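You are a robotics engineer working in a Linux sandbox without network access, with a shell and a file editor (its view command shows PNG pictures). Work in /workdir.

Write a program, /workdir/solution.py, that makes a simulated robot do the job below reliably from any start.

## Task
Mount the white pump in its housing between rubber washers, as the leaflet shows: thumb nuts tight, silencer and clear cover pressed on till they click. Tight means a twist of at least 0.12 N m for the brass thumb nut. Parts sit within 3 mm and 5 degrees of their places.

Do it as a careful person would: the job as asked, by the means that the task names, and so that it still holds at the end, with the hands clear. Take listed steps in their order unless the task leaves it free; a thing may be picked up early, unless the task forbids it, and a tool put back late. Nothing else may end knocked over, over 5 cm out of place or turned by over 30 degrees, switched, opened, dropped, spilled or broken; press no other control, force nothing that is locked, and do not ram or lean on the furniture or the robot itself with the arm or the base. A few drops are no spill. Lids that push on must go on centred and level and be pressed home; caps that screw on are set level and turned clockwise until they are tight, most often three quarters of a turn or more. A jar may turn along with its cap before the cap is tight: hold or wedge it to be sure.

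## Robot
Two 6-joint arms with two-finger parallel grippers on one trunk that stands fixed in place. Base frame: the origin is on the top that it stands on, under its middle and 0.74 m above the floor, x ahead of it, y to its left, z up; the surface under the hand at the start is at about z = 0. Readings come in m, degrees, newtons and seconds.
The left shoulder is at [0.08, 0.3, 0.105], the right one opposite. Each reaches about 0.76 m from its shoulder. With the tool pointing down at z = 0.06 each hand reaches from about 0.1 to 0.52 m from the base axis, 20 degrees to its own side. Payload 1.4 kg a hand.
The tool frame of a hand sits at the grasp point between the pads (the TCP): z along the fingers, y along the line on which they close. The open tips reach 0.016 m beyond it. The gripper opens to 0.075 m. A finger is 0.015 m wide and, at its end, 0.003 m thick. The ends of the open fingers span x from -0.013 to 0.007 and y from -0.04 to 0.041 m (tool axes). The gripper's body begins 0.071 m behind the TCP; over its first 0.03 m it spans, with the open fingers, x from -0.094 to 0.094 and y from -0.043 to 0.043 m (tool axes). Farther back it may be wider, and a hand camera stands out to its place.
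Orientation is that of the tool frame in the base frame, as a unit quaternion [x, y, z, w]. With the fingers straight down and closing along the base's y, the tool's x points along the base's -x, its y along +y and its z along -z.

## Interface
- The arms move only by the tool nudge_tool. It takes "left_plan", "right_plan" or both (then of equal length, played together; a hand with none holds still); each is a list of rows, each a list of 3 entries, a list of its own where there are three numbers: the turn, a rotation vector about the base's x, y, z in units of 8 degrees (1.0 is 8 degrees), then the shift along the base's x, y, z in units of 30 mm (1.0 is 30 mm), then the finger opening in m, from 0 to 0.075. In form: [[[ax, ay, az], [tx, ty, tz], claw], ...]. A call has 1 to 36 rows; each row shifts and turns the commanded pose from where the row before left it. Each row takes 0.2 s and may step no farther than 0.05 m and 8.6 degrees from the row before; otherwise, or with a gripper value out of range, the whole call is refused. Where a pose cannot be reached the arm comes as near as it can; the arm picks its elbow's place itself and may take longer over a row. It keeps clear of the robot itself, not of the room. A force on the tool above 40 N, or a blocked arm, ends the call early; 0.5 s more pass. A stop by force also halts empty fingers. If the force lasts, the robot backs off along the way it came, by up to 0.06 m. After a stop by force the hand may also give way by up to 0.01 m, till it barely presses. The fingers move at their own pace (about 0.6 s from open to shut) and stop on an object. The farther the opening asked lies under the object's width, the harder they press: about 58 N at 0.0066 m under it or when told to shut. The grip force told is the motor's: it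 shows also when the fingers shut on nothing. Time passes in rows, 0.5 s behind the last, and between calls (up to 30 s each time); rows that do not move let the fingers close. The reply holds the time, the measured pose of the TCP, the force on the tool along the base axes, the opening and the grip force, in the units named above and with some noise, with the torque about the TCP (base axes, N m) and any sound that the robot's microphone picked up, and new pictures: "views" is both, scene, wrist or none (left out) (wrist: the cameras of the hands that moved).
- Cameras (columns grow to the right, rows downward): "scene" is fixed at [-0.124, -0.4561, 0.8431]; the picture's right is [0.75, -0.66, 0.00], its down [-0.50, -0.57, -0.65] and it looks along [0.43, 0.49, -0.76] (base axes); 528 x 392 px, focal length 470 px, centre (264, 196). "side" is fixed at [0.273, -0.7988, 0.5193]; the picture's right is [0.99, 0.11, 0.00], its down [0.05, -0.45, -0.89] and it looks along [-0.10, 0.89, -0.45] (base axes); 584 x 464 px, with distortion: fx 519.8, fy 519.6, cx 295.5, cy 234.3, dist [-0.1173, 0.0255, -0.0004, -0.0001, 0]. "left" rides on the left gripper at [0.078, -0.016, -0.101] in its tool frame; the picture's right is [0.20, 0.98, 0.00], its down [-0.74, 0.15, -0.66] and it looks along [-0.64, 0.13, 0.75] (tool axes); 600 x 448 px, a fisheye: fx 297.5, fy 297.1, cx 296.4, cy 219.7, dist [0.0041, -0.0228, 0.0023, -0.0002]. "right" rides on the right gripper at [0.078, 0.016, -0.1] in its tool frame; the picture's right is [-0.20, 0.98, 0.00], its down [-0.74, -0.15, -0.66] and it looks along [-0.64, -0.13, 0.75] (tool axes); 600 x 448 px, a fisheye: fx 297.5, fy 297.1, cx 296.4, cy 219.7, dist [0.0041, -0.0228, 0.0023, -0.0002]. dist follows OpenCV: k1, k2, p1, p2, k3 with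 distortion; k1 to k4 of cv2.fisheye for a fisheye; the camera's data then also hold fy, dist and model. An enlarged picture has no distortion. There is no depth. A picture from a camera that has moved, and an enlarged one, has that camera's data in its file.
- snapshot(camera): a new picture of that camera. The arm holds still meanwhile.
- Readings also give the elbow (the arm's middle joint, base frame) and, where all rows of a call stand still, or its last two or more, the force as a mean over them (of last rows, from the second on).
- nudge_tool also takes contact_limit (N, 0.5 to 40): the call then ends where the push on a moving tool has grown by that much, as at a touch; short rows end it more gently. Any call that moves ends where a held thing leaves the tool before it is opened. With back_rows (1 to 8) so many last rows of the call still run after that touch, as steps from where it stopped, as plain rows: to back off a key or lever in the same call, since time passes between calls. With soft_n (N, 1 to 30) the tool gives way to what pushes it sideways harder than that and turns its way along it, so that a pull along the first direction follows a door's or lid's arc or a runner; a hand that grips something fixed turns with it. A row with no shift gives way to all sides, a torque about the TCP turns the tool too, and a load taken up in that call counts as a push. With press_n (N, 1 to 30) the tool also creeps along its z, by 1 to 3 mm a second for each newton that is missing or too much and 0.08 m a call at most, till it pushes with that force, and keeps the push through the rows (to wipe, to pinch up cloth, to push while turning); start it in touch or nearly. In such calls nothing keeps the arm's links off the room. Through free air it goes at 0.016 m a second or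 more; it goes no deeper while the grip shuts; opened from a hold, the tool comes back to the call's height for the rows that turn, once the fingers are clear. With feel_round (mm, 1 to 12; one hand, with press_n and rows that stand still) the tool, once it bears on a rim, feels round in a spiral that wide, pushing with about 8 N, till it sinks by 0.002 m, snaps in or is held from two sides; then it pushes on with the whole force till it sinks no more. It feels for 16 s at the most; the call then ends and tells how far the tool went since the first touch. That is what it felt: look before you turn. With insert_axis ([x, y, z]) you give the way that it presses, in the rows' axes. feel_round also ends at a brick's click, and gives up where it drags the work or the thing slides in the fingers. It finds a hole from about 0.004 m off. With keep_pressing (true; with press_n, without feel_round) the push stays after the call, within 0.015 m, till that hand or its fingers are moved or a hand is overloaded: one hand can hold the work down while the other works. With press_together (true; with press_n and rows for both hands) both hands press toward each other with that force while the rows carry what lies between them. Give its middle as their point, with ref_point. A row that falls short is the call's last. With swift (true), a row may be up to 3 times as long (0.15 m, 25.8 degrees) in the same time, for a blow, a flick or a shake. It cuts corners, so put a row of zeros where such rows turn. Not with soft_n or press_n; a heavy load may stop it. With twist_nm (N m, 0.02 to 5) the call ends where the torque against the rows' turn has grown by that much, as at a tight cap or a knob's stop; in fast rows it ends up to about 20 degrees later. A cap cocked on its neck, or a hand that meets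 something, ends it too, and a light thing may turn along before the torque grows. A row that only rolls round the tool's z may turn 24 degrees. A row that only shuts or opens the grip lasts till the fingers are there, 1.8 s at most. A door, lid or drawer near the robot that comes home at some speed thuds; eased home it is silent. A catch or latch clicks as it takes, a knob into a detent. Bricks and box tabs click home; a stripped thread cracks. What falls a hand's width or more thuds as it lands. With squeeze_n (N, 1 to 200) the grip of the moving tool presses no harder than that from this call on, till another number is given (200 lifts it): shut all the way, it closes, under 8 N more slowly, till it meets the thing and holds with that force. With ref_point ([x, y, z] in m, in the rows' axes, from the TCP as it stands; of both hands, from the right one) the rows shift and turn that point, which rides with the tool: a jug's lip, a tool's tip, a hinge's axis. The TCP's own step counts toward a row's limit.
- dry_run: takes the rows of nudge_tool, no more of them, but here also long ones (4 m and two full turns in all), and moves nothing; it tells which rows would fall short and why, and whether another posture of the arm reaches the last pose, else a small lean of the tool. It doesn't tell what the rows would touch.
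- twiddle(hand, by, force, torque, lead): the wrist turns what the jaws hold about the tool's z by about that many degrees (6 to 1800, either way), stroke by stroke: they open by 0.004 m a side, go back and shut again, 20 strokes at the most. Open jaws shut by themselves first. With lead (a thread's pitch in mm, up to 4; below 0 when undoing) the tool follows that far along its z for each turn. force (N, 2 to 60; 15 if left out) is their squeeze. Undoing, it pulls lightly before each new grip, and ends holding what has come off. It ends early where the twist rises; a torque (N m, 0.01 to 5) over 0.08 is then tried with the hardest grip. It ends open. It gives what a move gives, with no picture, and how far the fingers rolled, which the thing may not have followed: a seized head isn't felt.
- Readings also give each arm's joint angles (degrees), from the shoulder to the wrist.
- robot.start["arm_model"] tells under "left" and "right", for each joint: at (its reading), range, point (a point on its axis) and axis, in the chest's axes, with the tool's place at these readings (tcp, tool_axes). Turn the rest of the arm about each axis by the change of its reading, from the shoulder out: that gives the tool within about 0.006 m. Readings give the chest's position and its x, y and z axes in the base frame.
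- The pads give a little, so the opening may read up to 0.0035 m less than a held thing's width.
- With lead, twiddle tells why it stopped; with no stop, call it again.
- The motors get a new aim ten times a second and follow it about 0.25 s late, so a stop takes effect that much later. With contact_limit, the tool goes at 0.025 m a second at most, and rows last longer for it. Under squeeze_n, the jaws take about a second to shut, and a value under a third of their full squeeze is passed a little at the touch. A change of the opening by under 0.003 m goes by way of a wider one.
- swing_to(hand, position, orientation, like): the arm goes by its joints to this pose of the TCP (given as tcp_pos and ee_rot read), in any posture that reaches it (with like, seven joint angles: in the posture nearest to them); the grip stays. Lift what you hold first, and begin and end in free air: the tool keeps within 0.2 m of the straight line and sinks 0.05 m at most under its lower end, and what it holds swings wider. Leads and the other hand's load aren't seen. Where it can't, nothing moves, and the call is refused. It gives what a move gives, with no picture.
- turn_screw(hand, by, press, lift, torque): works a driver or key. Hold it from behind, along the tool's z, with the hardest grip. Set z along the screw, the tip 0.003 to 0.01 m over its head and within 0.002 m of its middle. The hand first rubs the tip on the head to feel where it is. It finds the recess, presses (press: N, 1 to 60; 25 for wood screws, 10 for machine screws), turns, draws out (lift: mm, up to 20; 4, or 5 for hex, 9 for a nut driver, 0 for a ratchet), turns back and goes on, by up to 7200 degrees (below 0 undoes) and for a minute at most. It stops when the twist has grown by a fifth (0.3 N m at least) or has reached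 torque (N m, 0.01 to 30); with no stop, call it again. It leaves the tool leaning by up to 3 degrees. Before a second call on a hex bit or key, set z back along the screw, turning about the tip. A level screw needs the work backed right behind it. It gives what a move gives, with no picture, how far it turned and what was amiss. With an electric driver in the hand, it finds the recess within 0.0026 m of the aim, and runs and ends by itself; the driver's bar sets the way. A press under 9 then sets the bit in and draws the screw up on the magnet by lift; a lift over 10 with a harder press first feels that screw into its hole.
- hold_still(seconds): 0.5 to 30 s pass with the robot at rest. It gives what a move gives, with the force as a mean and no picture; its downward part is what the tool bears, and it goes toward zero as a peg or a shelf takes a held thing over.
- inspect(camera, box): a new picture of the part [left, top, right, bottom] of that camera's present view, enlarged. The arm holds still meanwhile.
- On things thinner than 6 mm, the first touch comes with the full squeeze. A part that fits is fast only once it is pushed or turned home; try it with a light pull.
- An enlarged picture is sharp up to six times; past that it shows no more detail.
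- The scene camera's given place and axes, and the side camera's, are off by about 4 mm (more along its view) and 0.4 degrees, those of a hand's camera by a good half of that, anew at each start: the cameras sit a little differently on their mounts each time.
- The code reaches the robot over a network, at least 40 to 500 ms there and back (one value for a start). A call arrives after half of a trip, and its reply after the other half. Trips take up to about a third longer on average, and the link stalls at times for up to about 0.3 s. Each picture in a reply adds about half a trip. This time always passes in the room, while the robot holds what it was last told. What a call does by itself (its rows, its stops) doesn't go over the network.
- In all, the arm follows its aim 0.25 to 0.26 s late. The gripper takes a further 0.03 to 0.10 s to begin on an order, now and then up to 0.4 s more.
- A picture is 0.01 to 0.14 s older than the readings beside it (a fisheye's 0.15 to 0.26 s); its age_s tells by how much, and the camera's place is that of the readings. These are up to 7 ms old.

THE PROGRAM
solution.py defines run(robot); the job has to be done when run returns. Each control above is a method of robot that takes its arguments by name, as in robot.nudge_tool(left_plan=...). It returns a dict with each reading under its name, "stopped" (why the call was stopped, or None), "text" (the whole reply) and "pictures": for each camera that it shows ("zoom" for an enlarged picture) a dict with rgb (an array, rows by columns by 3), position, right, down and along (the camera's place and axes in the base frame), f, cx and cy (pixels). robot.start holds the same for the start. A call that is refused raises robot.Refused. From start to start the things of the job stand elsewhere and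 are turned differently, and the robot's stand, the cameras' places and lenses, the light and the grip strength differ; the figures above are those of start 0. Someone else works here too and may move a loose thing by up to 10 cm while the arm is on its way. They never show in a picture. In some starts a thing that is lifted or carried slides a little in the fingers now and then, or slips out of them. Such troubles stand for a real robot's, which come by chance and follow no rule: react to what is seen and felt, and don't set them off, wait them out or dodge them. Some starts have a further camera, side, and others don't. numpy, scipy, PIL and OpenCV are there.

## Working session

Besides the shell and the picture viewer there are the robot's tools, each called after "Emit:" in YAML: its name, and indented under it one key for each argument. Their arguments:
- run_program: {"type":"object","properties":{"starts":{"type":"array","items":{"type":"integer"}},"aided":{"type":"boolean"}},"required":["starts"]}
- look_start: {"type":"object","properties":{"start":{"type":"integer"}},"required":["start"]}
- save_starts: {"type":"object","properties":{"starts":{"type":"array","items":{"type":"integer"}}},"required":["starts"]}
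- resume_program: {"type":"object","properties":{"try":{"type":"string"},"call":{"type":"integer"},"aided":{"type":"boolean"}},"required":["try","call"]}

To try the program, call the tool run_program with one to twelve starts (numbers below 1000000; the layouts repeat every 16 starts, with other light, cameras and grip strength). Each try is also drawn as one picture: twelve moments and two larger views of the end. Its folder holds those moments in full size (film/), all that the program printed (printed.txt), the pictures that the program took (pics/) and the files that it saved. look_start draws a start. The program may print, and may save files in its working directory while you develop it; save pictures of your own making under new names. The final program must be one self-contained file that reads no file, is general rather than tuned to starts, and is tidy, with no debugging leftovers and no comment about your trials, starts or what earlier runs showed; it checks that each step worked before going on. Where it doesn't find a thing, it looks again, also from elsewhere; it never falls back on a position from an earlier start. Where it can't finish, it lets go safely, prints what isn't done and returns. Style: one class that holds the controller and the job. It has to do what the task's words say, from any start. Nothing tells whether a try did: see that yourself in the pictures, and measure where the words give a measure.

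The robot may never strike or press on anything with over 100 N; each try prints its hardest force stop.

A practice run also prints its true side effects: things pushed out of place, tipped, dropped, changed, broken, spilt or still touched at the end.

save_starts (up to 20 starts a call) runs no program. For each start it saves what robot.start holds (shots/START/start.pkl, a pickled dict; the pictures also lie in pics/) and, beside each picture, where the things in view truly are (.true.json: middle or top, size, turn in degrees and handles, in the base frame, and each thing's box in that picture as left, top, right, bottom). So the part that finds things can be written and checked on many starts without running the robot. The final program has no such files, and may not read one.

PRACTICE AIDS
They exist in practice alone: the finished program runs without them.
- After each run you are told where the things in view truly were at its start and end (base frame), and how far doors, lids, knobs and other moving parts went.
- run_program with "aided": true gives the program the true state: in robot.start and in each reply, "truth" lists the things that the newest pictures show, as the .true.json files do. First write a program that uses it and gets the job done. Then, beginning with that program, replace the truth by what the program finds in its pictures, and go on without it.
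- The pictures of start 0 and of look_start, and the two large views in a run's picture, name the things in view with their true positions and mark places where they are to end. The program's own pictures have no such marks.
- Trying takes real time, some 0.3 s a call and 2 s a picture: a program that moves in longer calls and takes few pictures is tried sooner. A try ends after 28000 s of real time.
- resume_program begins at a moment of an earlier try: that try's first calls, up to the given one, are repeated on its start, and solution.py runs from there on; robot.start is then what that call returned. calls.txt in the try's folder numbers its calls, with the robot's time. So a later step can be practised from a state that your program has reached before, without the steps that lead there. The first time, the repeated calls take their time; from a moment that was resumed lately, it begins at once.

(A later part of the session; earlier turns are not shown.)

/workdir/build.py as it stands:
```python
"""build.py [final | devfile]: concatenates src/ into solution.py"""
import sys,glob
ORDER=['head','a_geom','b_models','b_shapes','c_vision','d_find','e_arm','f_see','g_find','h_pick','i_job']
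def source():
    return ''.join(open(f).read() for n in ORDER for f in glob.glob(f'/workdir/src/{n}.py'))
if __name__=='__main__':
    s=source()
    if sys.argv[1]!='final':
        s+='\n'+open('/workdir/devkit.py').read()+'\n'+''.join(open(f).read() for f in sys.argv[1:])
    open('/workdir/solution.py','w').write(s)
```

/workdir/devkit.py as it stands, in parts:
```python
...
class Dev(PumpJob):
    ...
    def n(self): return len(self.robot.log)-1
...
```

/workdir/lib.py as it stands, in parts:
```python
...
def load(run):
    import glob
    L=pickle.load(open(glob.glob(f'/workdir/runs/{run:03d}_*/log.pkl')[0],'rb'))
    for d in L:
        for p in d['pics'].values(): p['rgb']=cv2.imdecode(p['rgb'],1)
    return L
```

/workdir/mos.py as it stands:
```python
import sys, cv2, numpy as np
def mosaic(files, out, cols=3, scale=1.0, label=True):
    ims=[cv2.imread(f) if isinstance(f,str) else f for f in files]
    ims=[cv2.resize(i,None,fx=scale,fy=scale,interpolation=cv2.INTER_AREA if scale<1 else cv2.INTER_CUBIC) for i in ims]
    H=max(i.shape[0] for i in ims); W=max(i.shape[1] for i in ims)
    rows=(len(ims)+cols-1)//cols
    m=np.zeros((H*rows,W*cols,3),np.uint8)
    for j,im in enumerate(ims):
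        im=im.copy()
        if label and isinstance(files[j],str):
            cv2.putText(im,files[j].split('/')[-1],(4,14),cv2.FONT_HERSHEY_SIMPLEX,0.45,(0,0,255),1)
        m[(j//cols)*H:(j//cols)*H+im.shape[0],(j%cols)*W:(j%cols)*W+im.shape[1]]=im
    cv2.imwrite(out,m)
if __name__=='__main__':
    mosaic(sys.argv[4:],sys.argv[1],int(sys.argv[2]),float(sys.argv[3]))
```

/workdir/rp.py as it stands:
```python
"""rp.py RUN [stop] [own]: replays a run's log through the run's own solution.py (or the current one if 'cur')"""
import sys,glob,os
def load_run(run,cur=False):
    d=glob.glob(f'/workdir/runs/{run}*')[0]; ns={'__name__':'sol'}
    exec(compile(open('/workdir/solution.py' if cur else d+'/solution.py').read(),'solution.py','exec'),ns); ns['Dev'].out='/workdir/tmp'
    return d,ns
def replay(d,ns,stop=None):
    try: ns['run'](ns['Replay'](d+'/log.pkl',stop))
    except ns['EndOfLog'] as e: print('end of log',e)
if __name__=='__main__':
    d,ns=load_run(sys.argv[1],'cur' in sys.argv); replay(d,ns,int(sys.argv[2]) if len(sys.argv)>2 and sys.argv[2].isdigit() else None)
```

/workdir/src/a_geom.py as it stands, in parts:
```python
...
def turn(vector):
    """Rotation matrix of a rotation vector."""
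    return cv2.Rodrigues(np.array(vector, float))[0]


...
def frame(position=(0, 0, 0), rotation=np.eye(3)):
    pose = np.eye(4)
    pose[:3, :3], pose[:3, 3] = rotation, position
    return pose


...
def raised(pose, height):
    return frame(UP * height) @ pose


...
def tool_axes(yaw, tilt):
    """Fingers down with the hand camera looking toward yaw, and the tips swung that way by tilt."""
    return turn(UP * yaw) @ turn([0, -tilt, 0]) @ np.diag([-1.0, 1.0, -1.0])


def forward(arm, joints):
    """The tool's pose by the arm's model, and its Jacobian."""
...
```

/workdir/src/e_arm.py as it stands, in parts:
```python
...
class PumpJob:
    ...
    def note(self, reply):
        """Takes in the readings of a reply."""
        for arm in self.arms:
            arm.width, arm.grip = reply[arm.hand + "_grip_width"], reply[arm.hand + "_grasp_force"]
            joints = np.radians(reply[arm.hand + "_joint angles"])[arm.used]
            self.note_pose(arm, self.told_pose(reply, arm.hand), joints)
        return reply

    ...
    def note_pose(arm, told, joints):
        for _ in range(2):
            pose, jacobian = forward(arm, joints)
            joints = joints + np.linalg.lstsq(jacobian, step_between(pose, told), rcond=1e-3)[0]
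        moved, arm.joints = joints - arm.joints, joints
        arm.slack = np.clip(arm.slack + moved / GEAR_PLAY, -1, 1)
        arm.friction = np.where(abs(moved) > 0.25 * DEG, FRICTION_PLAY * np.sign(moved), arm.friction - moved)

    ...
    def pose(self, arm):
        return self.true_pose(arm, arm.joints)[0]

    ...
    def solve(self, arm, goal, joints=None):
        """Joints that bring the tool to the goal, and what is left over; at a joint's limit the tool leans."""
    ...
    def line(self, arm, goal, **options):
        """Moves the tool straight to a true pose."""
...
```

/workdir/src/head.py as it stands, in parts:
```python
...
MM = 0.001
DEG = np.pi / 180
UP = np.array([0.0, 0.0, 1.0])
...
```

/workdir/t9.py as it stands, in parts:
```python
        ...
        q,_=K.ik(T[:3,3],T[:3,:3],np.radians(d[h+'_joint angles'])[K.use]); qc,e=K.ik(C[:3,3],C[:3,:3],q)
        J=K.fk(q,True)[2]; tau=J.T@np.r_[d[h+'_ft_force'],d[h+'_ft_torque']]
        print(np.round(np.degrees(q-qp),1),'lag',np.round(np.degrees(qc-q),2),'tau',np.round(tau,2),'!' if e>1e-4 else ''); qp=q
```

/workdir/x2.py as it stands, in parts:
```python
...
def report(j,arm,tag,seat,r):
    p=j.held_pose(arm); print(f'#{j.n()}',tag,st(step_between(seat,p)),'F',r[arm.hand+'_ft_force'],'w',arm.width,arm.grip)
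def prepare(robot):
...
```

```bash
cd /workdir
grep -v "housing\|washer 0" runs/010_start0/printed.txt | sed -n 8,150p | cut -c1-130
```

```text
pick True 0.0178 15.7 [ 0.3  0.  18.1]mm [ 0.3  4.2 14.3]deg
#57 settle x4 [0.2 0.1 0. ]mm [ 0.2 -0.2 -0.1]deg
#64 settle x6 [ 0.3  0.3 -0.3]mm [-0.1 -0.2  0.1]deg
line up True [-0.  -0.3 32.3]mm [-0.2 -0.1  0.1]deg
#66 to 88.9 [ 0.3  0.  28.1]mm [ 0.2  0.  -0.2]deg F [2.0, 2.0, 0.6] w 0.0178 17.1
#67 to 86.9 [ 0.5  0.1 29.6]mm [ 0.1 -0.   0.1]deg F [1.7, 1.0, 0.9] w 0.0178 17.2
#68 to 84.9 [ 0.2  0.4 28.5]mm [0.  0.1 0. ]deg F [-0.1, -0.7, 0.1] w 0.0178 17.0
#69 to 82.9 [-0.2 -0.1 21.2]mm [-0.2  0.2  0.1]deg F [2.8, 1.6, 0.3] w 0.0178 17.0
#70 to 61.8 [-0.9  0.6  1.3]mm [-0.2 -0.   0. ]deg F [-1.5, -3.1, -1.5] w 0.0178 17.1
#71 to 58.8 [-0.2  0.6  0.2]mm [ 0.1 -0.3  0. ]deg F [3.0, 2.3, 1.3] w 0.0178 16.8
#72 to 56.8 [-0.2  0.4 -0.1]mm [ 0.5 -0.2 -0.1]deg F [2.4, 3.4, 3.8] w 0.0178 17.0
seated 0.39208465929106684 [-0.   0.3  0.3]mm [ 0.  -0.2 -0. ]deg
== washer left yaw -41.47854662307776 tilt 0.0
#83 settle x2 [ 0.1  0.1 -0.4]mm [0.1 0.  0.1]deg
#88 settle x4 [-0.9 -0.2 -1.4]mm [-0.   0.1  0.1]deg
pick True 0.0173 17.0 [-2.1 -0.  18.3]mm [ -0.5   0.4 -41.3]deg
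#103 settle x6 [-0.9  1.3 -2. ]mm [ 0.4  0.3 -0.1]deg
#110 settle x6 [ 1.3 -0.2  0.9]mm [-0.1 -0.3  0.1]deg
#117 settle x6 [-0.2 -0.5  0.4]mm [ 0.1 -0.2 -0.1]deg
#124 settle x6 [ 0.7 -1.4  1.6]mm [-0.5 -0.4  0. ]deg
#131 settle x6 [ 0.8 -0.1  1.2]mm [ 0.  -0.2  0.2]deg
#138 settle x6 [-0.1 -0.3  1.1]mm [-0.1 -0.3 -0.2]deg
line up True [ 0.   0.7 33.7]mm [-0.1 -0.3 -0.2]deg
#139 to 88.9 [-0.3  0.9 28.9]mm [ 0.1 -0.1  0.2]deg F [4.6, -5.8, 3.3] w 0.0171 16.2
#140 to 86.9 [-0.8  0.3 28.7]mm [-0.2  0.3  0.1]deg F [5.8, -6.2, 4.6] w 0.0171 16.5
#141 to 84.9 [-0.5  0.4 28.3]mm [-0.4 -0.4 -0.1]deg F [2.1, -1.9, 3.2] w 0.0171 16.2
#142 to 82.9 [-0.3  0.7 28. ]mm [-0.8 -0.4  0.1]deg F [0.2, -1.9, 4.6] w 0.0171 16.1
#143 to 61.8 [ 0.2  0.8 -0.3]mm [ 0.4  0.4 -0. ]deg F [3.2, -3.8, 4.9] w 0.0171 16.4
#144 to 58.8 [ 0.2  0.9 -0.4]mm [-0.1 -0.  -0. ]deg F [2.6, -3.9, 5.0] w 0.0171 17.2
#145 to 56.8 [-0.2  0.7 -0.4]mm [-0.2  0.1 -0.1]deg F [1.5, -3.5, 5.5] w 0.0171 16.2
seated 0.38241628349668705 [ 0.3  0.  -0.2]mm [ 0.  -0.2  0. ]deg
== washer left yaw -31.20190872971672 tilt 0.0
#157 settle x4 [-0.2  1.2  0.4]mm [-0.1  0.1  0.1]deg
#162 settle x4 [-0.2  0.5 -0. ]mm [0.  0.2 0.1]deg
pick True 0.018 16.6 [-3.4  0.  17.7]mm [ -0.1  -0.  -31. ]deg
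#177 settle x6 [-0.7  0.7 -1.2]mm [0.2 0.1 0.3]deg
#184 settle x6 [ 1.1 -1.3  1. ]mm [ 0.1 -0.1  0. ]deg
#191 settle x6 [ 0.8  0.5 -1. ]mm [-0.   0.3  0.3]deg
#198 settle x6 [-0.5  0.1 -0.5]mm [-0.2  0.3 -0.3]deg
#205 settle x6 [ 0.6 -0.3 -0.4]mm [0.1 0.  0.3]deg
#212 settle x6 [ 0.2 -0.1 -2. ]mm [-0.2  0.   0. ]deg
line up True [ 0.1  1.6 30.5]mm [-0.2  0.   0. ]deg
#213 to 88.9 [-0.4  1.4 30.8]mm [-0.  -0.2  0.2]deg F [-0.7, 0.5, 0.7] w 0.018 16.7
#214 to 86.9 [ 0.4  0.9 28.2]mm [ 0.1 -0.1 -0.1]deg F [-0.5, -0.7, -0.2] w 0.018 17.6
#215 to 84.9 [ 0.5  1.6 23.7]mm [-0.2  0.3 -0.1]deg F [0.7, -1.0, 0.3] w 0.018 16.8
#216 to 82.9 [-0.5  1.6 23. ]mm [-0.1  0.3  0.1]deg F [1.3, -1.3, 0.7] w 0.018 16.7
#217 to 61.8 [-0.6  1.4  4.3]mm [-0.1  0.   0.2]deg F [1.0, -0.4, 1.2] w 0.018 17.1
#218 to 58.8 [ 0.4  1.4 -0.5]mm [-0.1 -0.2  0. ]deg F [-0.7, -0.2, 0.4] w 0.018 17.0
#219 to 56.8 [-0.1  1.2 -0.5]mm [-0.2  0.3 -0.1]deg F [-1.1, 1.4, 1.9] w 0.018 16.8
seated 0.4883964880290902 [ 0.3  0.7 -0.5]mm [-0.1  0.2  0. ]deg
== pump left yaw -24.469597862527856 tilt 0.0
#227 pump 0.82/1.00 x3 at [438.  225.6  -1.6] moved [ -5.  -10.4  -1.6]mm [ 0.4  0.2 24.4]deg
#230 settle x3 [ 0.4 -0.4 -0.4]mm [-0.1  0.1  0.2]deg
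#231 pump 0.83/0.89 x3 at [438.6 225.8  -1.2] moved [0.6 0.2 0.5]mm [-0.  -0.2 -0. ]deg
#235 settle x4 [1.  0.7 0.5]mm [ 0.1 -0.1 -0.1]deg
#239 pump 0.76/0.67 at [440.1 225.   26.9] moved [ 0.9 -0.4  0. ]mm [-0.5 -0.3 -0.1]deg
pick True 0.0349 28.6 [-2.7  0.1 20.7]mm [  0.3  -0.2 -48.8]deg
#244 pump 0.79/0.67 at [323.3 -23.9 103.2] moved [-0. -0.  0.]mm [-0.  -0.1  0. ]deg
#250 settle x6 [-0.5  0.5 -0.2]mm [ 0.4  0.2 -0.1]deg
#251 pump 0.77/0.66 at [324.8 -22.   91. ] moved [0. 0. 0.]mm [-0. -0.  0.]deg
#257 settle x6 [0.  0.6 0.3]mm [ 0.2  0.  -0.1]deg
#258 pump 0.77/0.66 at [324.7 -22.2  91.6] moved [0. 0. 0.]mm [-0. -0.  0.]deg
#264 settle x6 [-0.4 -0.7 -0.6]mm [ 0.  -0.2 -0.1]deg
#265 pump 0.77/0.67 at [325.2 -23.2  90.7] moved [0. 0. 0.]mm [-0. -0.  0.]deg
#271 settle x6 [-1.3  0.8 -0.8]mm [ 0.3  0.2 -0.2]deg
#272 pump 0.77/0.67 at [323.2 -22.2  89.9] moved [ 0. -0.  0.]mm [-0. -0.  0.]deg
#276 settle x4 [ 0.1 -0.1 -0.2]mm [-0.2  0.   0.2]deg
#277 pump 0.78/0.67 at [325.5 -23.2  91.1] moved [-0.  0.  0.]mm [-0. -0.  0.]deg
#283 settle x6 [-0.9 -0.1 -1.4]mm [ 0.   0.2 -0.1]deg
line up True [-1.  -0.1 22.2]mm [0.1 0.1 0.1]deg
#284 to 88.9 [ 0.4 -0.2 21.9]mm [-0.1  0.   0.3]deg F [1.7, -2.3, 0.5] w 0.0349 29.1
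#285 to 86.9 [-0.8 -0.4 19.7]mm [-0.  -0.2  0.2]deg F [-1.3, 0.8, -0.9] w 0.0349 28.6
#286 to 84.9 [-0.5 -1.2 15.7]mm [ 0.1  0.  -0. ]deg F [5.1, -7.6, 1.9] w 0.0349 28.2
#287 to 82.9 [ 0.3 -0.4 14.2]mm [-0.2 -0.1  0.3]deg F [0.3, -2.6, 0.1] w 0.0349 29.1
#288 to 70.8 [ 0.5 -0.3  2.2]mm [-0.1 -0.2  0.3]deg F [0.4, -0.4, -0.5] w 0.0349 28.7
#289 to 67.8 [-0.2 -0.6  0.9]mm [-0.1 -0.1 -0.1]deg F [0.6, -1.7, 2.1] w 0.0349 28.6
#290 to 65.8 [ 0.3 -0.4  0.4]mm [-0.  -0.3  0.1]deg F [2.0, -3.9, 5.1] w 0.0349 29.0
#293 pump 0.76/0.93 at [325.3 -23.   68.9] moved [0.5 0.7 1.1]mm [-0.   0.4  0. ]deg
seated 0.7615422057814069 [0.5 0.7 1.1]mm [-0.   0.4  0. ]deg
== washer left yaw -32.54318910370665 tilt 10.0
#302 settle x4 [0.8 0.3 0.5]mm [-0.1 -0.1 -0.1]deg
#307 settle x4 [-1.7  1.1 -0.3]mm [0.2 0.3 0.3]deg
pick True 0.0178 16.8 [-3.2  0.  17.6]mm [ -2.6   9.1 -32.4]deg
#322 settle x6 [-1.   1.3 -2.5]mm [ 0.3  0.4 -0.1]deg
#329 settle x6 [-0.6 -0.3 -0.9]mm [-0.1  0.2 -0.2]deg
#336 settle x6 [-0.2 -0.5  0. ]mm [ 0.1  0.1 -0. ]deg
line up True [ 0.1 -0.3 21.4]mm [ 0.1  0.  -0.1]deg
#338 to 88.9 [ 1.4 -1.3 19. ]mm [-0.4  0.   0.3]deg F [2.4, -2.5, 1.1] w 0.0178 17.8
#339 to 86.9 [ 0.8 -0.2 18.4]mm [-0.1 -0.1  0.1]deg F [2.1, -1.0, 0.5] w 0.0178 17.2
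#340 to 84.9 [-0.2 -1.3 16.7]mm [-0.  -0.1 -0.1]deg F [3.5, -1.3, 1.5] w 0.0178 17.2
#341 to 82.9 [-0.3  0.2  9.1]mm [-0.3  0.2 -0. ]deg F [-2.8, 3.6, -2.3] w 0.0178 16.9
#342 to 73.2 [-0.5 -0.2  3.9]mm [ 0.  -0.2 -0. ]deg F [10.6, -9.7, 3.9] w 0.0178 16.9
#343 to 70.2 [-0.9 -0.2  0. ]mm [ 0.   0.1 -0.1]deg F [1.9, -2.2, 2.6] w 0.0178 17.0
#344 to 68.2 [-0.5  0.1  0.1]mm [-0.4 -0.2 -0.1]deg F [1.8, -2.4, 1.3] w 0.0178 16.9
seated 0.5154786306882347 [ 0.3  0.  -0. ]mm [0.1 0.  0. ]deg
== washer left yaw -22.96863187702073 tilt 0.0
#356 settle x4 [-0.2  0.2 -0.5]mm [ 0.   0.1 -0.1]deg
#359 settle x2 [-0.5 -0.5 -0. ]mm [ 0.   0.4 -0.3]deg
pick True 0.0181 17.0 [-1.1 -0.1 18.3]mm [  0.8   0.4 -23.3]deg
#374 settle x6 [-0.4 -0.8 -0.7]mm [-0.3 -0.   0.2]deg
#381 settle x6 [0.8 0.3 0.3]mm [-0.1  0.1  0.2]deg
#386 settle x4 [-0.2  0.1  0. ]mm [-0.1 -0.1 -0.1]deg
line up True [-0.4  0.2 21.1]mm [-0.1  0.   0. ]deg
#388 to 88.9 [-0.1 -0.3 16.7]mm [-0.1  0.  -0. ]deg F [3.1, -2.2, 2.7] w 0.0181 17.0
#389 to 86.9 [-0.2 -0.4 16.8]mm [-0.1  0.1 -0. ]deg F [2.4, -2.6, 1.4] w 0.0181 17.1
#390 to 84.9 [ 0.3 -0.1 16.5]mm [-0.2 -0.3 -0.1]deg F [2.4, -1.9, 1.4] w 0.0181 17.1
#391 to 82.9 [0.2 0.1 9.7]mm [ 0.1 -0.1  0. ]deg F [0.9, -1.4, 0.6] w 0.0181 17.0
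#392 to 73.2 [ 0.3 -0.1  1.4]mm [ 0.1 -0.1  0. ]deg F [1.7, -2.5, 0.7] w 0.0181 17.5
#393 to 70.2 [0.2 0.2 0.5]mm [-0.3  0.1  0. ]deg F [1.6, -2.4, 1.8] w 0.0181 17.1
#394 to 68.2 [0.2 0.1 0.2]mm [-0.3 -0.   0.1]deg F [2.6, -2.5, 4.5] w 0.0181 17.0
seated 0.4371321918415811 [ 0.2  0.1 -0.1]mm [-0.1 -0.1  0. ]deg
== washer left yaw -23.079311453086408 tilt 0.0
#404 settle x2 [-0.4  0.3 -0.6]mm [-0. -0.  0.]deg
#409 settle x4 [ 2.3 -0.9  1.9]mm [-0.2 -0.4 -0.1]deg
pick True 0.0181 16.7 [ 1.8 -0.  19.9]mm [ -0.4   1.2 -23.4]deg
#424 settle x6 [-0.3 -0.3  0.7]mm [-0.1 -0.3  0.1]deg
#431 settle x6 [-0.4 -1.2  0.4]mm [-0.1 -0.  -0.4]deg
#438 settle x6 [ 0.4  1.1 -1.1]mm [-0.1  0.   0.3]deg
#445 settle x6 [-0.1 -0.5  0.5]mm [-0.1  0.1 -0.1]deg
line up True [ 0.3 -0.4 22.2]mm [-0.2 -0.  -0.2]deg
#447 to 88.9 [-0.4 -0.5 21.2]mm [-0.1 -0.2 -0. ]deg F [2.1, -0.9, 0.9] w 0.0181 17.4
#448 to 86.9 [-0.6 -0.2 17. ]mm [-0.  -0.  -0.1]deg F [1.3, -3.3, 2.1] w 0.0181 17.6
#449 to 84.9 [-0.7  0.7 13.1]mm [ 0.1  0.  -0.1]deg F [1.0, -0.9, 0.9] w 0.0181 17.5
#450 to 82.9 [ 0.6 -0.9 12.6]mm [-0.  -0.  -0.1]deg F [-3.0, 2.8, -0.1] w 0.0181 17.3
#451 to 73.2 [0.6 0.3 1.6]mm [0.3 0.2 0.3]deg F [1.2, -2.2, 0.8] w 0.0181 17.4
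#452 to 70.2 [ 0.  -0.1  1.2]mm [-0.3 -0.4 -0.1]deg F [0.5, 0.1, -0.2] w 0.0181 16.7
#453 to 68.2 [-0.1 -0.5  0.9]mm [-0.2 -0.2 -0.2]deg F [-1.4, 1.0, 0.6] w 0.0181 17.2
seated 0.43344170963783585 [-0.2  0.5  0. ]mm [0.1 0.4 0. ]deg
calls 457 pics 72 real 837 cpu 25
```

View /workdir/runs/010_start0/film.png

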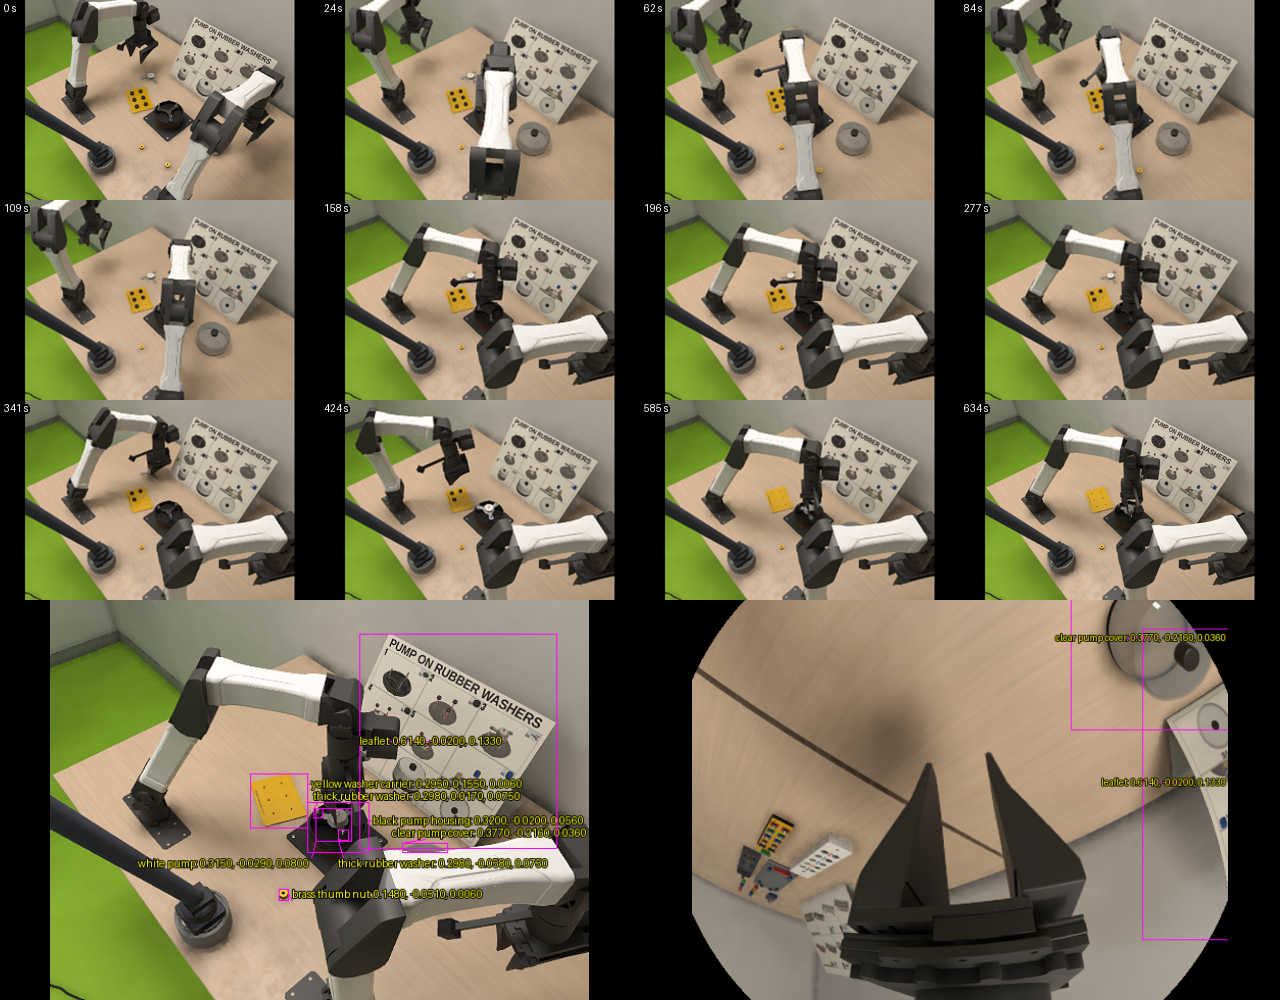

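```bash
cd /workdir; cat > t10.py <<'E'
from rp import *; import numpy as np, pickle
d,ns=load_run(sys.argv[1]); D=ns['Dev']; old=D.drive; oldp=D.play; R=[]
def play(s,arm,steps,**k):
    q0=arm.joints; p0=ns['forward'](arm,q0)[0]; r=oldp(s,arm,steps,**k); p=p0
    for x in steps: p=ns['nudged'](p,x)
    J=ns['forward'](arm,arm.joints)[1]; q=arm.joints.copy()
    for _ in range(5): P,Jq=ns['forward'](arm,q); q=q+np.linalg.solve(Jq,ns['step_between'](P,p))
    R.append(dict(n=s.n(),hand=arm.hand,cmd=np.degrees(q-q0),mov=np.degrees(arm.joints-q0),q=arm.joints,J=J,tau=J.T@np.r_[r[arm.hand+'_ft_force'],r[arm.hand+'_ft_torque']],t=r['t'],rows=len(steps),steps=steps,told=ns['forward'](arm,arm.joints)[0]))
    return r
D.play=play; replay(d,ns); pickle.dump(R,open('tmp/moves.pkl','wb'))
E
python t10.py 010 >/dev/null 2>&1; python - <<'E'
import pickle,numpy as np
np.set_printoptions(linewidth=200,suppress=True,precision=2,formatter={'float':lambda x:f'{x:5.2f}'})
R=pickle.load(open('/workdir/tmp/moves.pkl','rb'))
lag=np.zeros(6)
for r in R:
    if 96<=r['n']<=145:
        lag+=r['cmd']-r['mov']; print(r['n'],r['rows'],'cmd',r['cmd'][:5],'mov',r['mov'][:5],'lag',lag[:5],'tau',r['tau'][:4])
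print(np.degrees(r['q']))
E
```

```text
96 1 cmd [-0.00  0.00 -0.00  0.00 -0.00] mov [ 0.02 -0.03  0.03  0.00 -0.00] lag [-0.02  0.03 -0.03 -0.00  0.00] tau [-0.09 -0.29  0.06  0.32]
98 2 cmd [ 0.72 -0.59  2.99 -2.45  0.43] mov [ 0.28  0.03  2.70 -2.38  0.10] lag [ 0.41 -0.59  0.26 -0.07  0.33] tau [-0.03  0.60  1.70  1.44]
99 2 cmd [ 0.12 -0.07 -0.64  0.56  0.31] mov [ 0.07  0.10 -0.73  0.51  0.30] lag [ 0.47 -0.76  0.35 -0.02  0.34] tau [-0.12  0.34  0.36  0.11]
100 2 cmd [ 0.05 -0.17  0.64 -0.56  0.01] mov [ 0.15 -0.09  0.14 -0.16  0.04] lag [ 0.37 -0.84  0.85 -0.42  0.31] tau [-0.36 -0.11 -0.30 -0.23]
101 2 cmd [-0.51 -0.08  0.24  0.56 -0.34] mov [-0.23 -0.16  0.73  0.20  0.05] lag [ 0.09 -0.76  0.37 -0.06 -0.08] tau [ 0.15 -0.64 -2.20 -1.85]
102 2 cmd [ 0.51  0.56 -0.64 -0.56 -0.10] mov [ 0.31  0.29 -0.83 -0.38 -0.11] lag [ 0.29 -0.49  0.56 -0.24 -0.07] tau [-0.19 -0.09 -0.42 -0.36]
103 2 cmd [-0.51 -0.56  0.64  0.56  0.02] mov [-0.30 -0.11  0.73  0.25  0.01] lag [ 0.08 -0.94  0.46  0.07 -0.06] tau [ 0.09 -0.20 -0.56 -0.43]
105 2 cmd [ 0.54  0.49 -1.44  0.26  0.00] mov [ 0.21  0.18 -1.89  0.66 -0.02] lag [ 0.41 -0.64  0.91 -0.33 -0.03] tau [-0.02 -0.81 -2.42 -1.98]
106 2 cmd [-0.49 -0.56  1.09 -0.56  0.03] mov [-0.18 -0.10  1.26 -0.43 -0.06] lag [ 0.10 -1.10  0.75 -0.45  0.05] tau [ 0.01 -0.18 -0.50 -0.40]
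107 2 cmd [ 0.49  0.03 -0.64  0.56  0.28] mov [ 0.35  0.01 -0.61  0.43  0.45] lag [ 0.24 -1.08  0.72 -0.32 -0.12] tau [-0.27 -0.52 -1.89 -1.60]
108 2 cmd [-0.49  0.02  0.64 -0.56 -0.37] mov [-0.29  0.07  0.07 -0.06 -0.40] lag [ 0.04 -1.13  1.30 -0.82 -0.09] tau [ 0.21 -0.55 -0.52 -0.10]
109 2 cmd [-0.04 -0.05  0.38 -0.33  0.34] mov [ 0.02 -0.34  1.16 -0.90  0.40] lag [-0.02 -0.84  0.52 -0.26 -0.15] tau [-0.38  0.19  0.51  0.43]
110 2 cmd [-0.06  0.57 -0.78  0.57 -0.37] mov [-0.11  0.29 -1.02  0.53 -0.16] lag [ 0.03 -0.57  0.76 -0.23 -0.36] tau [ 0.48  0.18  0.70  0.62]
112 2 cmd [-0.01  0.04  0.65  0.02 -0.26] mov [-0.08  0.09  0.45 -0.02 -0.42] lag [ 0.09 -0.62  0.96 -0.19 -0.21] tau [ 0.28 -0.27 -0.19 -0.02]
113 2 cmd [ 0.46 -0.58 -0.64  0.04  0.33] mov [ 0.31  0.05 -0.55  0.19  0.13] lag [ 0.24 -1.25  0.87 -0.34 -0.00] tau [-0.10 -0.35 -0.94 -0.71]
114 2 cmd [-0.49 -0.12  0.65 -0.56  0.04] mov [-0.29 -0.22  0.64 -0.53  0.05] lag [ 0.05 -1.16  0.88 -0.37 -0.01] tau [ 0.28  0.04 -0.55 -0.62]
115 2 cmd [ 0.49  0.58 -0.65  0.56 -0.01] mov [ 0.19 -0.01 -0.12  0.24 -0.05] lag [ 0.34 -0.57  0.36 -0.05  0.03] tau [ 0.06  0.39  0.76  0.55]
116 2 cmd [-0.49  0.12 -0.21  0.14  0.04] mov [-0.23  0.08 -0.06 -0.02  0.00] lag [ 0.09 -0.54  0.21  0.11  0.06] tau [ 0.19 -0.27 -0.27 -0.09]
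117 2 cmd [ 0.49  0.03 -0.15  0.16  0.04] mov [ 0.33  0.03 -0.26  0.21  0.25] lag [ 0.25 -0.55  0.31  0.07 -0.15] tau [ 0.05  0.72  0.98  0.52]
119 2 cmd [ 0.03  0.10 -0.02  0.03 -0.28] mov [-0.02  0.39 -0.42  0.31 -0.10] lag [ 0.30 -0.83  0.72 -0.21 -0.33] tau [ 0.04 -0.55 -0.59 -0.22]
120 2 cmd [ 0.03 -0.58  0.64 -0.56 -0.08] mov [-0.02 -0.32  0.72 -0.59 -0.17] lag [ 0.34 -1.09  0.64 -0.18 -0.24] tau [-0.05 -0.07 -0.51 -0.47]
121 2 cmd [ 0.02  0.02 -0.64  0.56  0.32] mov [ 0.06  0.11 -0.79  0.57  0.05] lag [ 0.31 -1.18  0.79 -0.19  0.03] tau [-0.26  0.14  0.19  0.08]
122 2 cmd [ 0.01 -0.09  0.65 -0.56  0.04] mov [-0.03 -0.05  0.23 -0.19  0.00] lag [ 0.34 -1.23  1.21 -0.57  0.07] tau [ 0.05 -0.30 -0.46 -0.24]
123 2 cmd [ 0.01 -0.05  0.25 -0.08  0.04] mov [ 0.05 -0.07  0.49 -0.07 -0.04] lag [ 0.30 -1.21  0.96 -0.58  0.15] tau [-0.15  1.14  2.60  1.92]
124 2 cmd [-0.01  0.02 -0.64 -0.01  0.08] mov [-0.09 -0.23 -0.33 -0.31  0.00] lag [ 0.38 -0.96  0.65 -0.28  0.22] tau [-0.22 -0.02 -0.41 -0.43]
126 2 cmd [-0.59  0.46  0.71  0.42 -0.00] mov [-0.40  0.34  0.21  0.65  0.08] lag [ 0.19 -0.84  1.14 -0.51  0.14] tau [ 0.36  0.33  0.74  0.55]
127 2 cmd [ 0.67 -0.58 -0.64 -0.58 -0.28] mov [ 0.28 -0.01 -0.28 -0.48 -0.05] lag [ 0.58 -1.41  0.78 -0.61 -0.09] tau [-0.38  0.39  0.29  0.05]
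128 2 cmd [ 0.05 -0.07  0.64  0.58 -0.03] mov [ 0.27 -0.26  0.28  0.39  0.07] lag [ 0.36 -1.22  1.15 -0.42 -0.20] tau [-0.28  0.03 -0.19 -0.26]
129 2 cmd [-0.67  0.58 -0.64 -0.57 -0.12] mov [-0.48  0.36 -0.91 -0.16 -0.19] lag [ 0.17 -1.01  1.42 -0.83 -0.12] tau [ 0.12  0.16  0.50  0.43]
130 2 cmd [-0.01 -0.58  0.77 -0.17  0.34] mov [-0.04 -0.10  0.91 -0.30  0.03] lag [ 0.20 -1.49  1.28 -0.70  0.19] tau [ 0.14 -0.53 -1.34 -1.03]
131 2 cmd [ 0.03 -0.08 -0.64  0.57  0.06] mov [ 0.03  0.01 -0.54  0.37  0.19] lag [ 0.20 -1.57  1.18 -0.50  0.05] tau [-0.25  0.44  0.60  0.26]
133 2 cmd [ 0.71  0.50  0.59 -0.49 -0.30] mov [ 0.51  0.16  0.32 -0.39 -0.04] lag [ 0.40 -1.23  1.44 -0.60 -0.21] tau [-0.18 -0.15 -0.66 -0.58]
134 2 cmd [-0.62 -0.58 -0.64  0.60 -0.16] mov [-0.36 -0.27 -0.40  0.32 -0.22] lag [ 0.13 -1.54  1.21 -0.32 -0.15] tau [ 0.27  0.48  0.44  0.09]
135 2 cmd [-0.02  0.58  0.64 -0.60  0.36] mov [-0.01  0.33  0.08 -0.01  0.07] lag [ 0.12 -1.30  1.76 -0.91  0.14] tau [ 0.10  0.54  1.38  1.08]
136 2 cmd [-0.01 -0.57  0.16 -0.10  0.01] mov [-0.12 -0.17  0.42 -0.40 -0.06] lag [ 0.24 -1.70  1.51 -0.61  0.21] tau [ 0.07  0.04 -0.56 -0.65]
137 2 cmd [ 0.62  0.02 -0.64  0.60  0.08] mov [ 0.27 -0.09 -0.24  0.34 -0.01] lag [ 0.59 -1.59  1.11 -0.34  0.30] tau [-0.41  0.35  0.40  0.15]
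138 2 cmd [ 0.07  0.56 -0.01  0.01  0.09] mov [ 0.18 -0.11  0.03 -0.09  0.20] lag [ 0.47 -0.92  1.07 -0.24  0.20] tau [-0.22  0.10 -0.37 -0.50]
139 4 cmd [-0.62  0.17  1.27 -1.11 -0.36] mov [-0.25  0.12  0.98 -0.84  0.01] lag [ 0.10 -0.87  1.36 -0.51 -0.18] tau [ 0.10 -1.01 -2.17 -1.51]
140 2 cmd [-0.09 -0.00  0.53 -0.48 -0.17] mov [-0.13  0.06 -0.04  0.02 -0.51] lag [ 0.14 -0.93  1.93 -1.01  0.16] tau [-0.06 -1.47 -2.69 -1.72]
141 2 cmd [ 0.62 -0.61  0.74 -0.69  0.39] mov [ 0.38 -0.66  1.02 -0.95  0.37] lag [ 0.38 -0.88  1.64 -0.75  0.18] tau [-0.15 -0.97 -1.14 -0.40]
142 4 cmd [-0.62  0.54  0.51 -0.48 -0.36] mov [-0.39 -0.44  0.72 -0.62 -0.22] lag [ 0.15  0.11  1.44 -0.61  0.04] tau [ 0.38 -1.49 -1.20 -0.07]
143 11 cmd [ 0.03  0.86  4.99 -4.89  0.35] mov [ 0.09  1.58  4.21 -4.36  0.14] lag [ 0.09 -0.61  2.22 -1.14  0.26] tau [ 0.07 -1.84 -2.21 -0.95]
144 2 cmd [ 0.02 -0.71  0.95 -0.80  0.05] mov [-0.02 -0.72  1.03 -0.93  0.01] lag [ 0.12 -0.60  2.14 -1.01  0.30] tau [ 0.25 -1.76 -2.07 -0.78]
145 2 cmd [ 0.02  0.02  0.43 -0.45  0.03] mov [-0.04 -0.08  0.14 -0.11 -0.10] lag [ 0.18 -0.50  2.42 -1.35  0.43] tau [ 0.44 -1.98 -2.00 -0.59]
[49.75 35.25 57.80 87.26 91.40 97.40]
```

```bash
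cd /workdir; cat > x3.py <<'E'
def main(robot):
    j=Dev(robot); arm=j.arms[0]; told=lambda: forward(arm,arm.joints)[0]
    j.line(arm,raised(j.pose(arm),.02))
    g=frame([.30,-.05,.135],tool_axes(45*DEG,8*DEG)); j.line(arm,g); R=turn(UP*45*DEG)
    p0=told(); c=np.zeros(3)
    def watch(n,tag):
        out=[]
        for i in range(n):
            r=j.play(arm,[np.zeros(6)]); out.append(np.r_[(told()[:3,3]-p0[:3,3]-c)@R*1000,np.array(r['right_ft_force'])@R[:,0]])
        out=np.array(out); print(tag,'t',r['t']); [print('   ',k,np.round(v,1)) for k,v in zip(('rad','tan','z  ','Fr '),out.T)]
    watch(20,'rest')
    for d in ([1,0,0],[-1,0,0],[0,1,0],[0,-1,0],[0,0,-10],[0,0,10],[10,0,0],[-10,0,0]):
        s=R@d*MM; c+=s; j.play(arm,[np.r_[s,0,0,0]]); print('first',np.round((told()[:3,3]-p0[:3,3]-c)@R*1000,1)); watch(7,str(d))
    for i in range(3):
        r=j.note(robot.hold_still(seconds=3)); print(np.round((told()[:3,3]-p0[:3,3]-c)@R*1000,1))
    print(r['text'])
    print(robot.dry_run(right_plan=[[[0,0,0],[-5,-9.5,-3.5],.03]])['text'])
E
python build.py x3.py
```

```text
(no output)
```

Emit:
run_program:
  starts: [0]
  aided: true

```text
start 0: the program ran to its end; ended at 104 s after 90 calls; force stops 0; side effects: none; picture: runs/011_start0/film.png
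truly, at the start (base frame, m): thick rubber washer middle [0.292, 0.201, 0.01], turned -112.0 degrees; thick rubber washer middle [0.276, 0.162, 0.01], turned -112.0 degrees; thick rubber washer middle [0.26, 0.123, 0.01], turned -112.0 degrees; thick rubber washer middle [0.331, 0.185, 0.01], turned -112.0 degrees; thick rubber washer middle [0.314, 0.146, 0.01], turned -112.0 degrees; thick rubber washer middle [0.298, 0.107, 0.01], turned -112.0 degrees; white pump middle [0.443, 0.236, 0.012], turned -65.0 degrees; brass thumb nut middle [0.148, -0.051, 0.006], turned -119.0 degrees; brass thumb nut middle [0.189, -0.22, 0.006], turned -72.0 degrees; brass thumb nut middle [0.172, -0.174, 0.006], turned -70.0 degrees; blue silencer middle [0.148, -0.232, 0.008], turned -144.0 degrees; clear pump cover middle [0.377, -0.216, 0.036], turned 46.0 degrees; yellow washer carrier middle [0.295, 0.154, 0.006], turned -112.0 degrees; black pump housing middle [0.32, -0.02, 0.056], turned -90.0 degrees; leaflet middle [0.614, -0.02, 0.133], turned -90.0 degrees
truly, at the end (base frame, m): thick rubber washer middle [0.292, 0.201, 0.01], turned -112.0 degrees; thick rubber washer middle [0.276, 0.162, 0.01], turned -112.0 degrees; thick rubber washer middle [0.26, 0.123, 0.01], turned -112.0 degrees; thick rubber washer middle [0.331, 0.185, 0.01], turned -112.0 degrees; thick rubber washer middle [0.314, 0.146, 0.01], turned -112.0 degrees; thick rubber washer middle [0.298, 0.107, 0.01], turned -112.0 degrees; white pump middle [0.443, 0.236, 0.012], turned -65.0 degrees; brass thumb nut middle [0.148, -0.051, 0.006], turned -119.0 degrees; brass thumb nut middle [0.189, -0.22, 0.006], turned -72.0 degrees; brass thumb nut middle [0.172, -0.174, 0.006], turned -70.0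 degrees; blue silencer middle [0.148, -0.232, 0.008], turned -144.0 degrees; clear pump cover middle [0.377, -0.216, 0.036], turned 46.0 degrees; black pump housing middle [0.32, -0.02, 0.056], turned -90.0 degrees; yellow washer carrier middle [0.295, 0.154, 0.006], turned -112.0 degrees; leaflet middle [0.614, -0.02, 0.133], turned -90.0 degrees
 1.2 1.2 1.3 1.3 1.3]
    Fr  [-1.6 -2.8 -1.6 -2.1 -1.9 -2.5 -2. ]
first [ 2.2 -0.2  0.5]
[-1, 0, 0] t 42.2
    rad [1.9 1.9 1.9 1.9 1.8 1.8 1.8]
    tan [0.4 0.4 0.4 0.4 0.4 0.4 0.4]
    z   [-0.2 -0.2 -0.2 -0.2 -0.2 -0.2 -0.2]
    Fr  [2.9 2.3 0.4 1.2 2.4 2.4 1.8]
first [ 1.8  0.1 -0.2]
[0, 1, 0] t 50.5
    rad [1.9 1.9 1.9 1.9 1.9 1.9 1.8]
    tan [-0.2 -0.2 -0.2 -0.2 -0.2 -0.2 -0.2]
    z   [-0.2 -0.2 -0.2 -0.2 -0.2 -0.2 -0.1]
    Fr  [-0.3  0.6  0.6  1.5  1.7  1.1  0.5]
first [ 2.  -0.  -0.1]
[0, -1, 0] t 59.1
    rad [2. 2. 2. 2. 2. 2. 2.]
    tan [-0. -0. -0. -0. -0. -0. -0.]
    z   [-0.1 -0.1 -0.1 -0.1 -0.1 -0.1 -0.1]
    Fr  [ 0.4  1.7  0.6  0.2  0.1 -0.3  0.1]
first [ 1.8 -0.2  0.5]
[0, 0, -10] t 67.2
    rad [1.3 1.3 1.3 1.3 1.3 1.3 1.4]
    tan [0.1 0.1 0.1 0.1 0.1 0.1 0.1]
    z   [-0.  -0.  -0.  -0.  -0.  -0.  -0.5]
    Fr  [1.9 3.5 2.1 2.1 2.6 2.3 2.8]
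first [ 1.8  0.3 -1. ]
[0, 0, 10] t 75.5
    rad [1.9 1.9 1.9 2.  2.  2.  2. ]
    tan [0.4 0.4 0.4 0.3 0.3 0.3 0.3]
    z   [-0.9 -0.9 -0.9 -0.8 -0.8 -0.8 -0.8]
    Fr  [-1.1 -1.3 -1.3 -1.8 -1.1 -0.6 -0.5]
first [1.9 0.8 0.9]
[10, 0, 0] t 83.7
    rad [1.8 1.8 1.8 1.8 1.9 2.  2. ]
    tan [0.8 0.8 0.8 0.8 0.8 0.8 0.8]
    z   [1. 1. 1. 1. 1. 1. 1.]
    Fr  [-1.6 -1.8 -1.5 -2.5 -2.3 -1.6 -1.1]
first [ 2.2  0.8 -1.1]
[-10, 0, 0] t 91.9
    rad [2.2 2.2 2.2 2.2 2.2 2.2 2.2]
    tan [0.5 0.5 0.5 0.5 0.5 0.5 0.5]
    z   [-1.4 -1.3 -1.3 -1.3 -1.3 -1.3 -1.3]
    Fr  [2.3 2.  1.9 0.8 2.  1.3 1.8]
[ 2.2  0.5 -1.2]
[ 2.2  0.5 -1.1]
[ 2.2  0.5 -1.1]
t: 103.4
left_tcp_pos: [0.3956, 0.2959, 0.1125]
left_ee_rot: [0.0, 1.0, -0.004, -0.013]
left_ft_force: [-0.7, 0.8, 0.0]
left_mean force: [-0.03, 0.01, -0.07]
left_ft_torque: [-0.01, 0.03, -0.04]
left_grip_width: 0.075
left_grasp_force: 0.0
left_joint angles: [0.4, 25.6, 0.0, 76.3, 79.7, 89.6, 0.4]
left_elbow: [0.1939, 0.2991, 0.343]
right_tcp_pos: [0.2986, -0.0484, 0.1385]
right_ee_rot: [-0.381, 0.921, 0.03, 0.07]
right_ft_force: [1.5, 0.6, -0.1]
right_mean force: [0.81, 0.71, -0.01]
right_ft_torque: [0.01, 0.02, 0.02]
right_grip_width: 0.075
right_grasp_force: 0.0
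right_joint angles: [46.4, 18.3, 0.0, 79.3, 73.6, 90.1, 1.4]
right_elbow: [0.131, -0.2259, 0.356]
chest position: [-0.0001, -0.0001, 0.105]
chest axes: [[1.0, 0.0, 0.0], [0.0, 1.0, 0.0], [0.0, 0.0, 1.0]]
right hand would fall short: row 1 (row 1: the arm would meet the robot's body; short by 0.122 m and 0.0 degrees; no clear posture reaches the last pose from here)
calls 91 pics 0 real 90 cpu 1
```

```bash
cd /workdir; head -12 runs/011_start0/printed.txt; head -8 runs/011_start0/calls.txt; python - <<'E'
import pickle,numpy as np
np.set_printoptions(linewidth=200,suppress=True,precision=2,formatter={'float':lambda x:f'{x:5.2f}'})
R=pickle.load(open('/workdir/tmp/moves.pkl','rb'))
for r in R:
    if 110<=r['n']<=124: print(r['n'],r['t'],r['rows'],'step',sum(r['steps'])[:3]*1000,np.degrees(sum(r['steps'])[3:]),'mov',(r['J']@np.radians(r['mov']))[:3]*1000, np.degrees((r['J']@np.radians(r['mov']))[3:]))
E
```

```text
rest t 25.7
    rad [0.4 0.4 0.4 0.4 0.6 0.6 0.6 0.6 0.6 0.7 0.7 0.7 0.7 0.7 0.8 0.8 0.8 0.8 0.8 0.8]
    tan [0.3 0.3 0.3 0.3 0.4 0.4 0.4 0.4 0.4 0.4 0.4 0.4 0.4 0.4 0.4 0.4 0.4 0.4 0.4 0.4]
    z   [0.4 0.4 0.5 0.5 0.5 0.5 0.5 0.5 0.5 0.6 0.6 0.6 0.6 0.6 0.6 0.6 0.6 0.6 0.6 0.7]
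    Fr  [-2.7 -3.4 -3.  -2.3 -2.7 -2.5 -1.8 -2.3 -1.8 -2.3 -2.1 -2.5 -3.3 -2.3 -1.8 -1.8 -2.4 -3.  -3.2 -1.3]
first [1.5 0.4 1.2]
[1, 0, 0] t 33.8
    rad [1.5 1.5 1.5 1.5 1.5 1.5 1.6]
    tan [0.4 0.4 0.4 0.4 0.4 0.4 0.4]
    z   [1.2 1.2 1.2 1.2 1.3 1.3 1.3]
    Fr  [-1.6 -2.8 -1.6 -2.1 -1.9 -2.5 -2. ]
first [ 2.2 -0.2  0.5]
1 1.2 s nudge_tool
2 4.9 s nudge_tool
3 5.9 s nudge_tool
4 7.0 s nudge_tool
5 8.0 s nudge_tool
6 8.9 s nudge_tool
7 10.1 s nudge_tool
8 11.1 s nudge_tool
110 169.4 2 step [ 0.07 -0.75 -0.21] [ 0.02  0.52 -0.25] mov [ 1.29 -0.98  2.30] [-0.26 -0.00  0.00]
112 171.5 2 step [-2.13  1.45 -2.50] [ 0.35  0.66 -0.07] mov [-1.57  0.75 -2.17] [ 0.11  0.66  0.02]
113 172.7 2 step [-0.05 -2.90  5.81] [-0.67 -1.03 -0.48] mov [-0.31 -2.00  1.80] [-0.15 -0.31 -0.36]
114 174.0 2 step [ 2.18  2.04 -2.00] [-0.00 -0.06  0.81] mov [ 1.39  1.51 -1.40] [-0.05 -0.11  0.26]
115 175.2 2 step [-2.32 -2.21 -0.73] [ 0.37  0.33 -0.42] mov [-1.50 -0.60  0.70] [ 0.05  0.10  0.00]
116 176.4 2 step [ 2.75  2.14  0.16] [ 0.06  0.01  0.16] mov [ 1.40  0.80 -0.30] [ 0.00 -0.00  0.10]
117 177.6 2 step [-2.33 -1.90  0.52] [ 0.05 -0.00 -0.48] mov [-1.00 -1.00  0.90] [ 0.15 -0.20 -0.26]
119 179.6 2 step [-0.79 -0.60 -0.56] [-0.09  0.29 -0.02] mov [ 0.12 -0.32 -0.62] [ 0.15  0.26  0.01]
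120 180.9 2 step [-0.39 -0.18  0.73] [-0.43 -0.26  0.00] mov [-0.51 -0.09 -1.10] [-0.26 -0.00  0.10]
121 182.2 2 step [ 0.69  0.52  2.65] [ 0.16 -0.28 -0.13] mov [ 0.29 -0.49  2.60] [-0.05 -0.10 -0.26]
122 183.4 2 step [-0.19 -0.07 -2.18] [ 0.02 -0.04  0.31] mov [ 0.10  0.20 -0.70] [ 0.00 -0.00 -0.00]
123 184.7 2 step [-0.43  0.43 -0.64] [ 0.12  0.05  0.16] mov [-1.60  0.70 -1.40] [ 0.26  0.25  0.41]
124 185.9 2 step [ 1.99 -1.50  2.15] [-0.43 -0.47 -0.31] mov [ 2.20 -1.39  2.32] [-0.66 -0.57 -0.15]
```

```bash
cd /workdir; ls runs/010_start0/fit | tr '\n' ' ' | cut -c1-1500; cd runs/010_start0/fit; python /workdir/mos.py /workdir/tmp/m.png 4 1.1 0413_washer.jpg 0446_washer.jpg 0446_housing.jpg 0456_washer.jpg 0075_washer.jpg 0231_pump.jpg 0239_pump.jpg 0277_pump.jpg 0277_housing.jpg 0293_pump.jpg 0337_washer.jpg 0337_housing.jpg
```

```text
0001_fingers.jpg 0002_fingers.jpg 0008_housing.jpg 0011_housing.jpg 0014_housing.jpg 0017_housing.jpg 0021_housing.jpg 0024_housing.jpg 0027_housing.jpg 0030_housing.jpg 0035_washer.jpg 0040_washer.jpg 0048_washer.jpg 0053_housing.jpg 0053_washer.jpg 0058_housing.jpg 0058_washer.jpg 0065_housing.jpg 0065_washer.jpg 0075_housing.jpg 0075_washer.jpg 0081_washer.jpg 0084_washer.jpg 0092_washer.jpg 0097_housing.jpg 0097_washer.jpg 0104_housing.jpg 0104_washer.jpg 0111_housing.jpg 0111_washer.jpg 0118_housing.jpg 0118_washer.jpg 0125_housing.jpg 0125_washer.jpg 0132_housing.jpg 0132_washer.jpg 0148_housing.jpg 0148_washer.jpg 0153_washer.jpg 0158_washer.jpg 0166_washer.jpg 0171_housing.jpg 0171_washer.jpg 0178_housing.jpg 0178_washer.jpg 0185_housing.jpg 0185_washer.jpg 0192_housing.jpg 0192_washer.jpg 0199_housing.jpg 0199_washer.jpg 0206_housing.jpg 0206_washer.jpg 0222_housing.jpg 0222_washer.jpg 0227_pump.jpg 0231_pump.jpg 0239_pump.jpg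 0244_housing.jpg 0244_pump.jpg 0251_housing.jpg 0251_pump.jpg 0258_housing.jpg 0258_pump.jpg 0265_housing.jpg 0265_pump.jpg 0272_housing.jpg 0272_pump.jpg 0277_housing.jpg 0277_pump.jpg 0293_housing.jpg 0293_pump.jpg 0298_washer.jpg 0303_washer.jpg 0311_washer.jpg 0316_housing.jpg 0316_washer.jpg 0323_housing.jpg 0323_washer.jpg 0330_housing.jpg 0330_washer.jpg 0337_housing.jpg 0337_washer.jpg 0347_housing.jpg 0347_washer.jpg 0352_washer.jpg 0357_washer.jpg 0363_washer.jpg 0368_housing.jpg 0368_washer.jpg 0375_housing.jpg 0375_washer.jpg 0382_h
```

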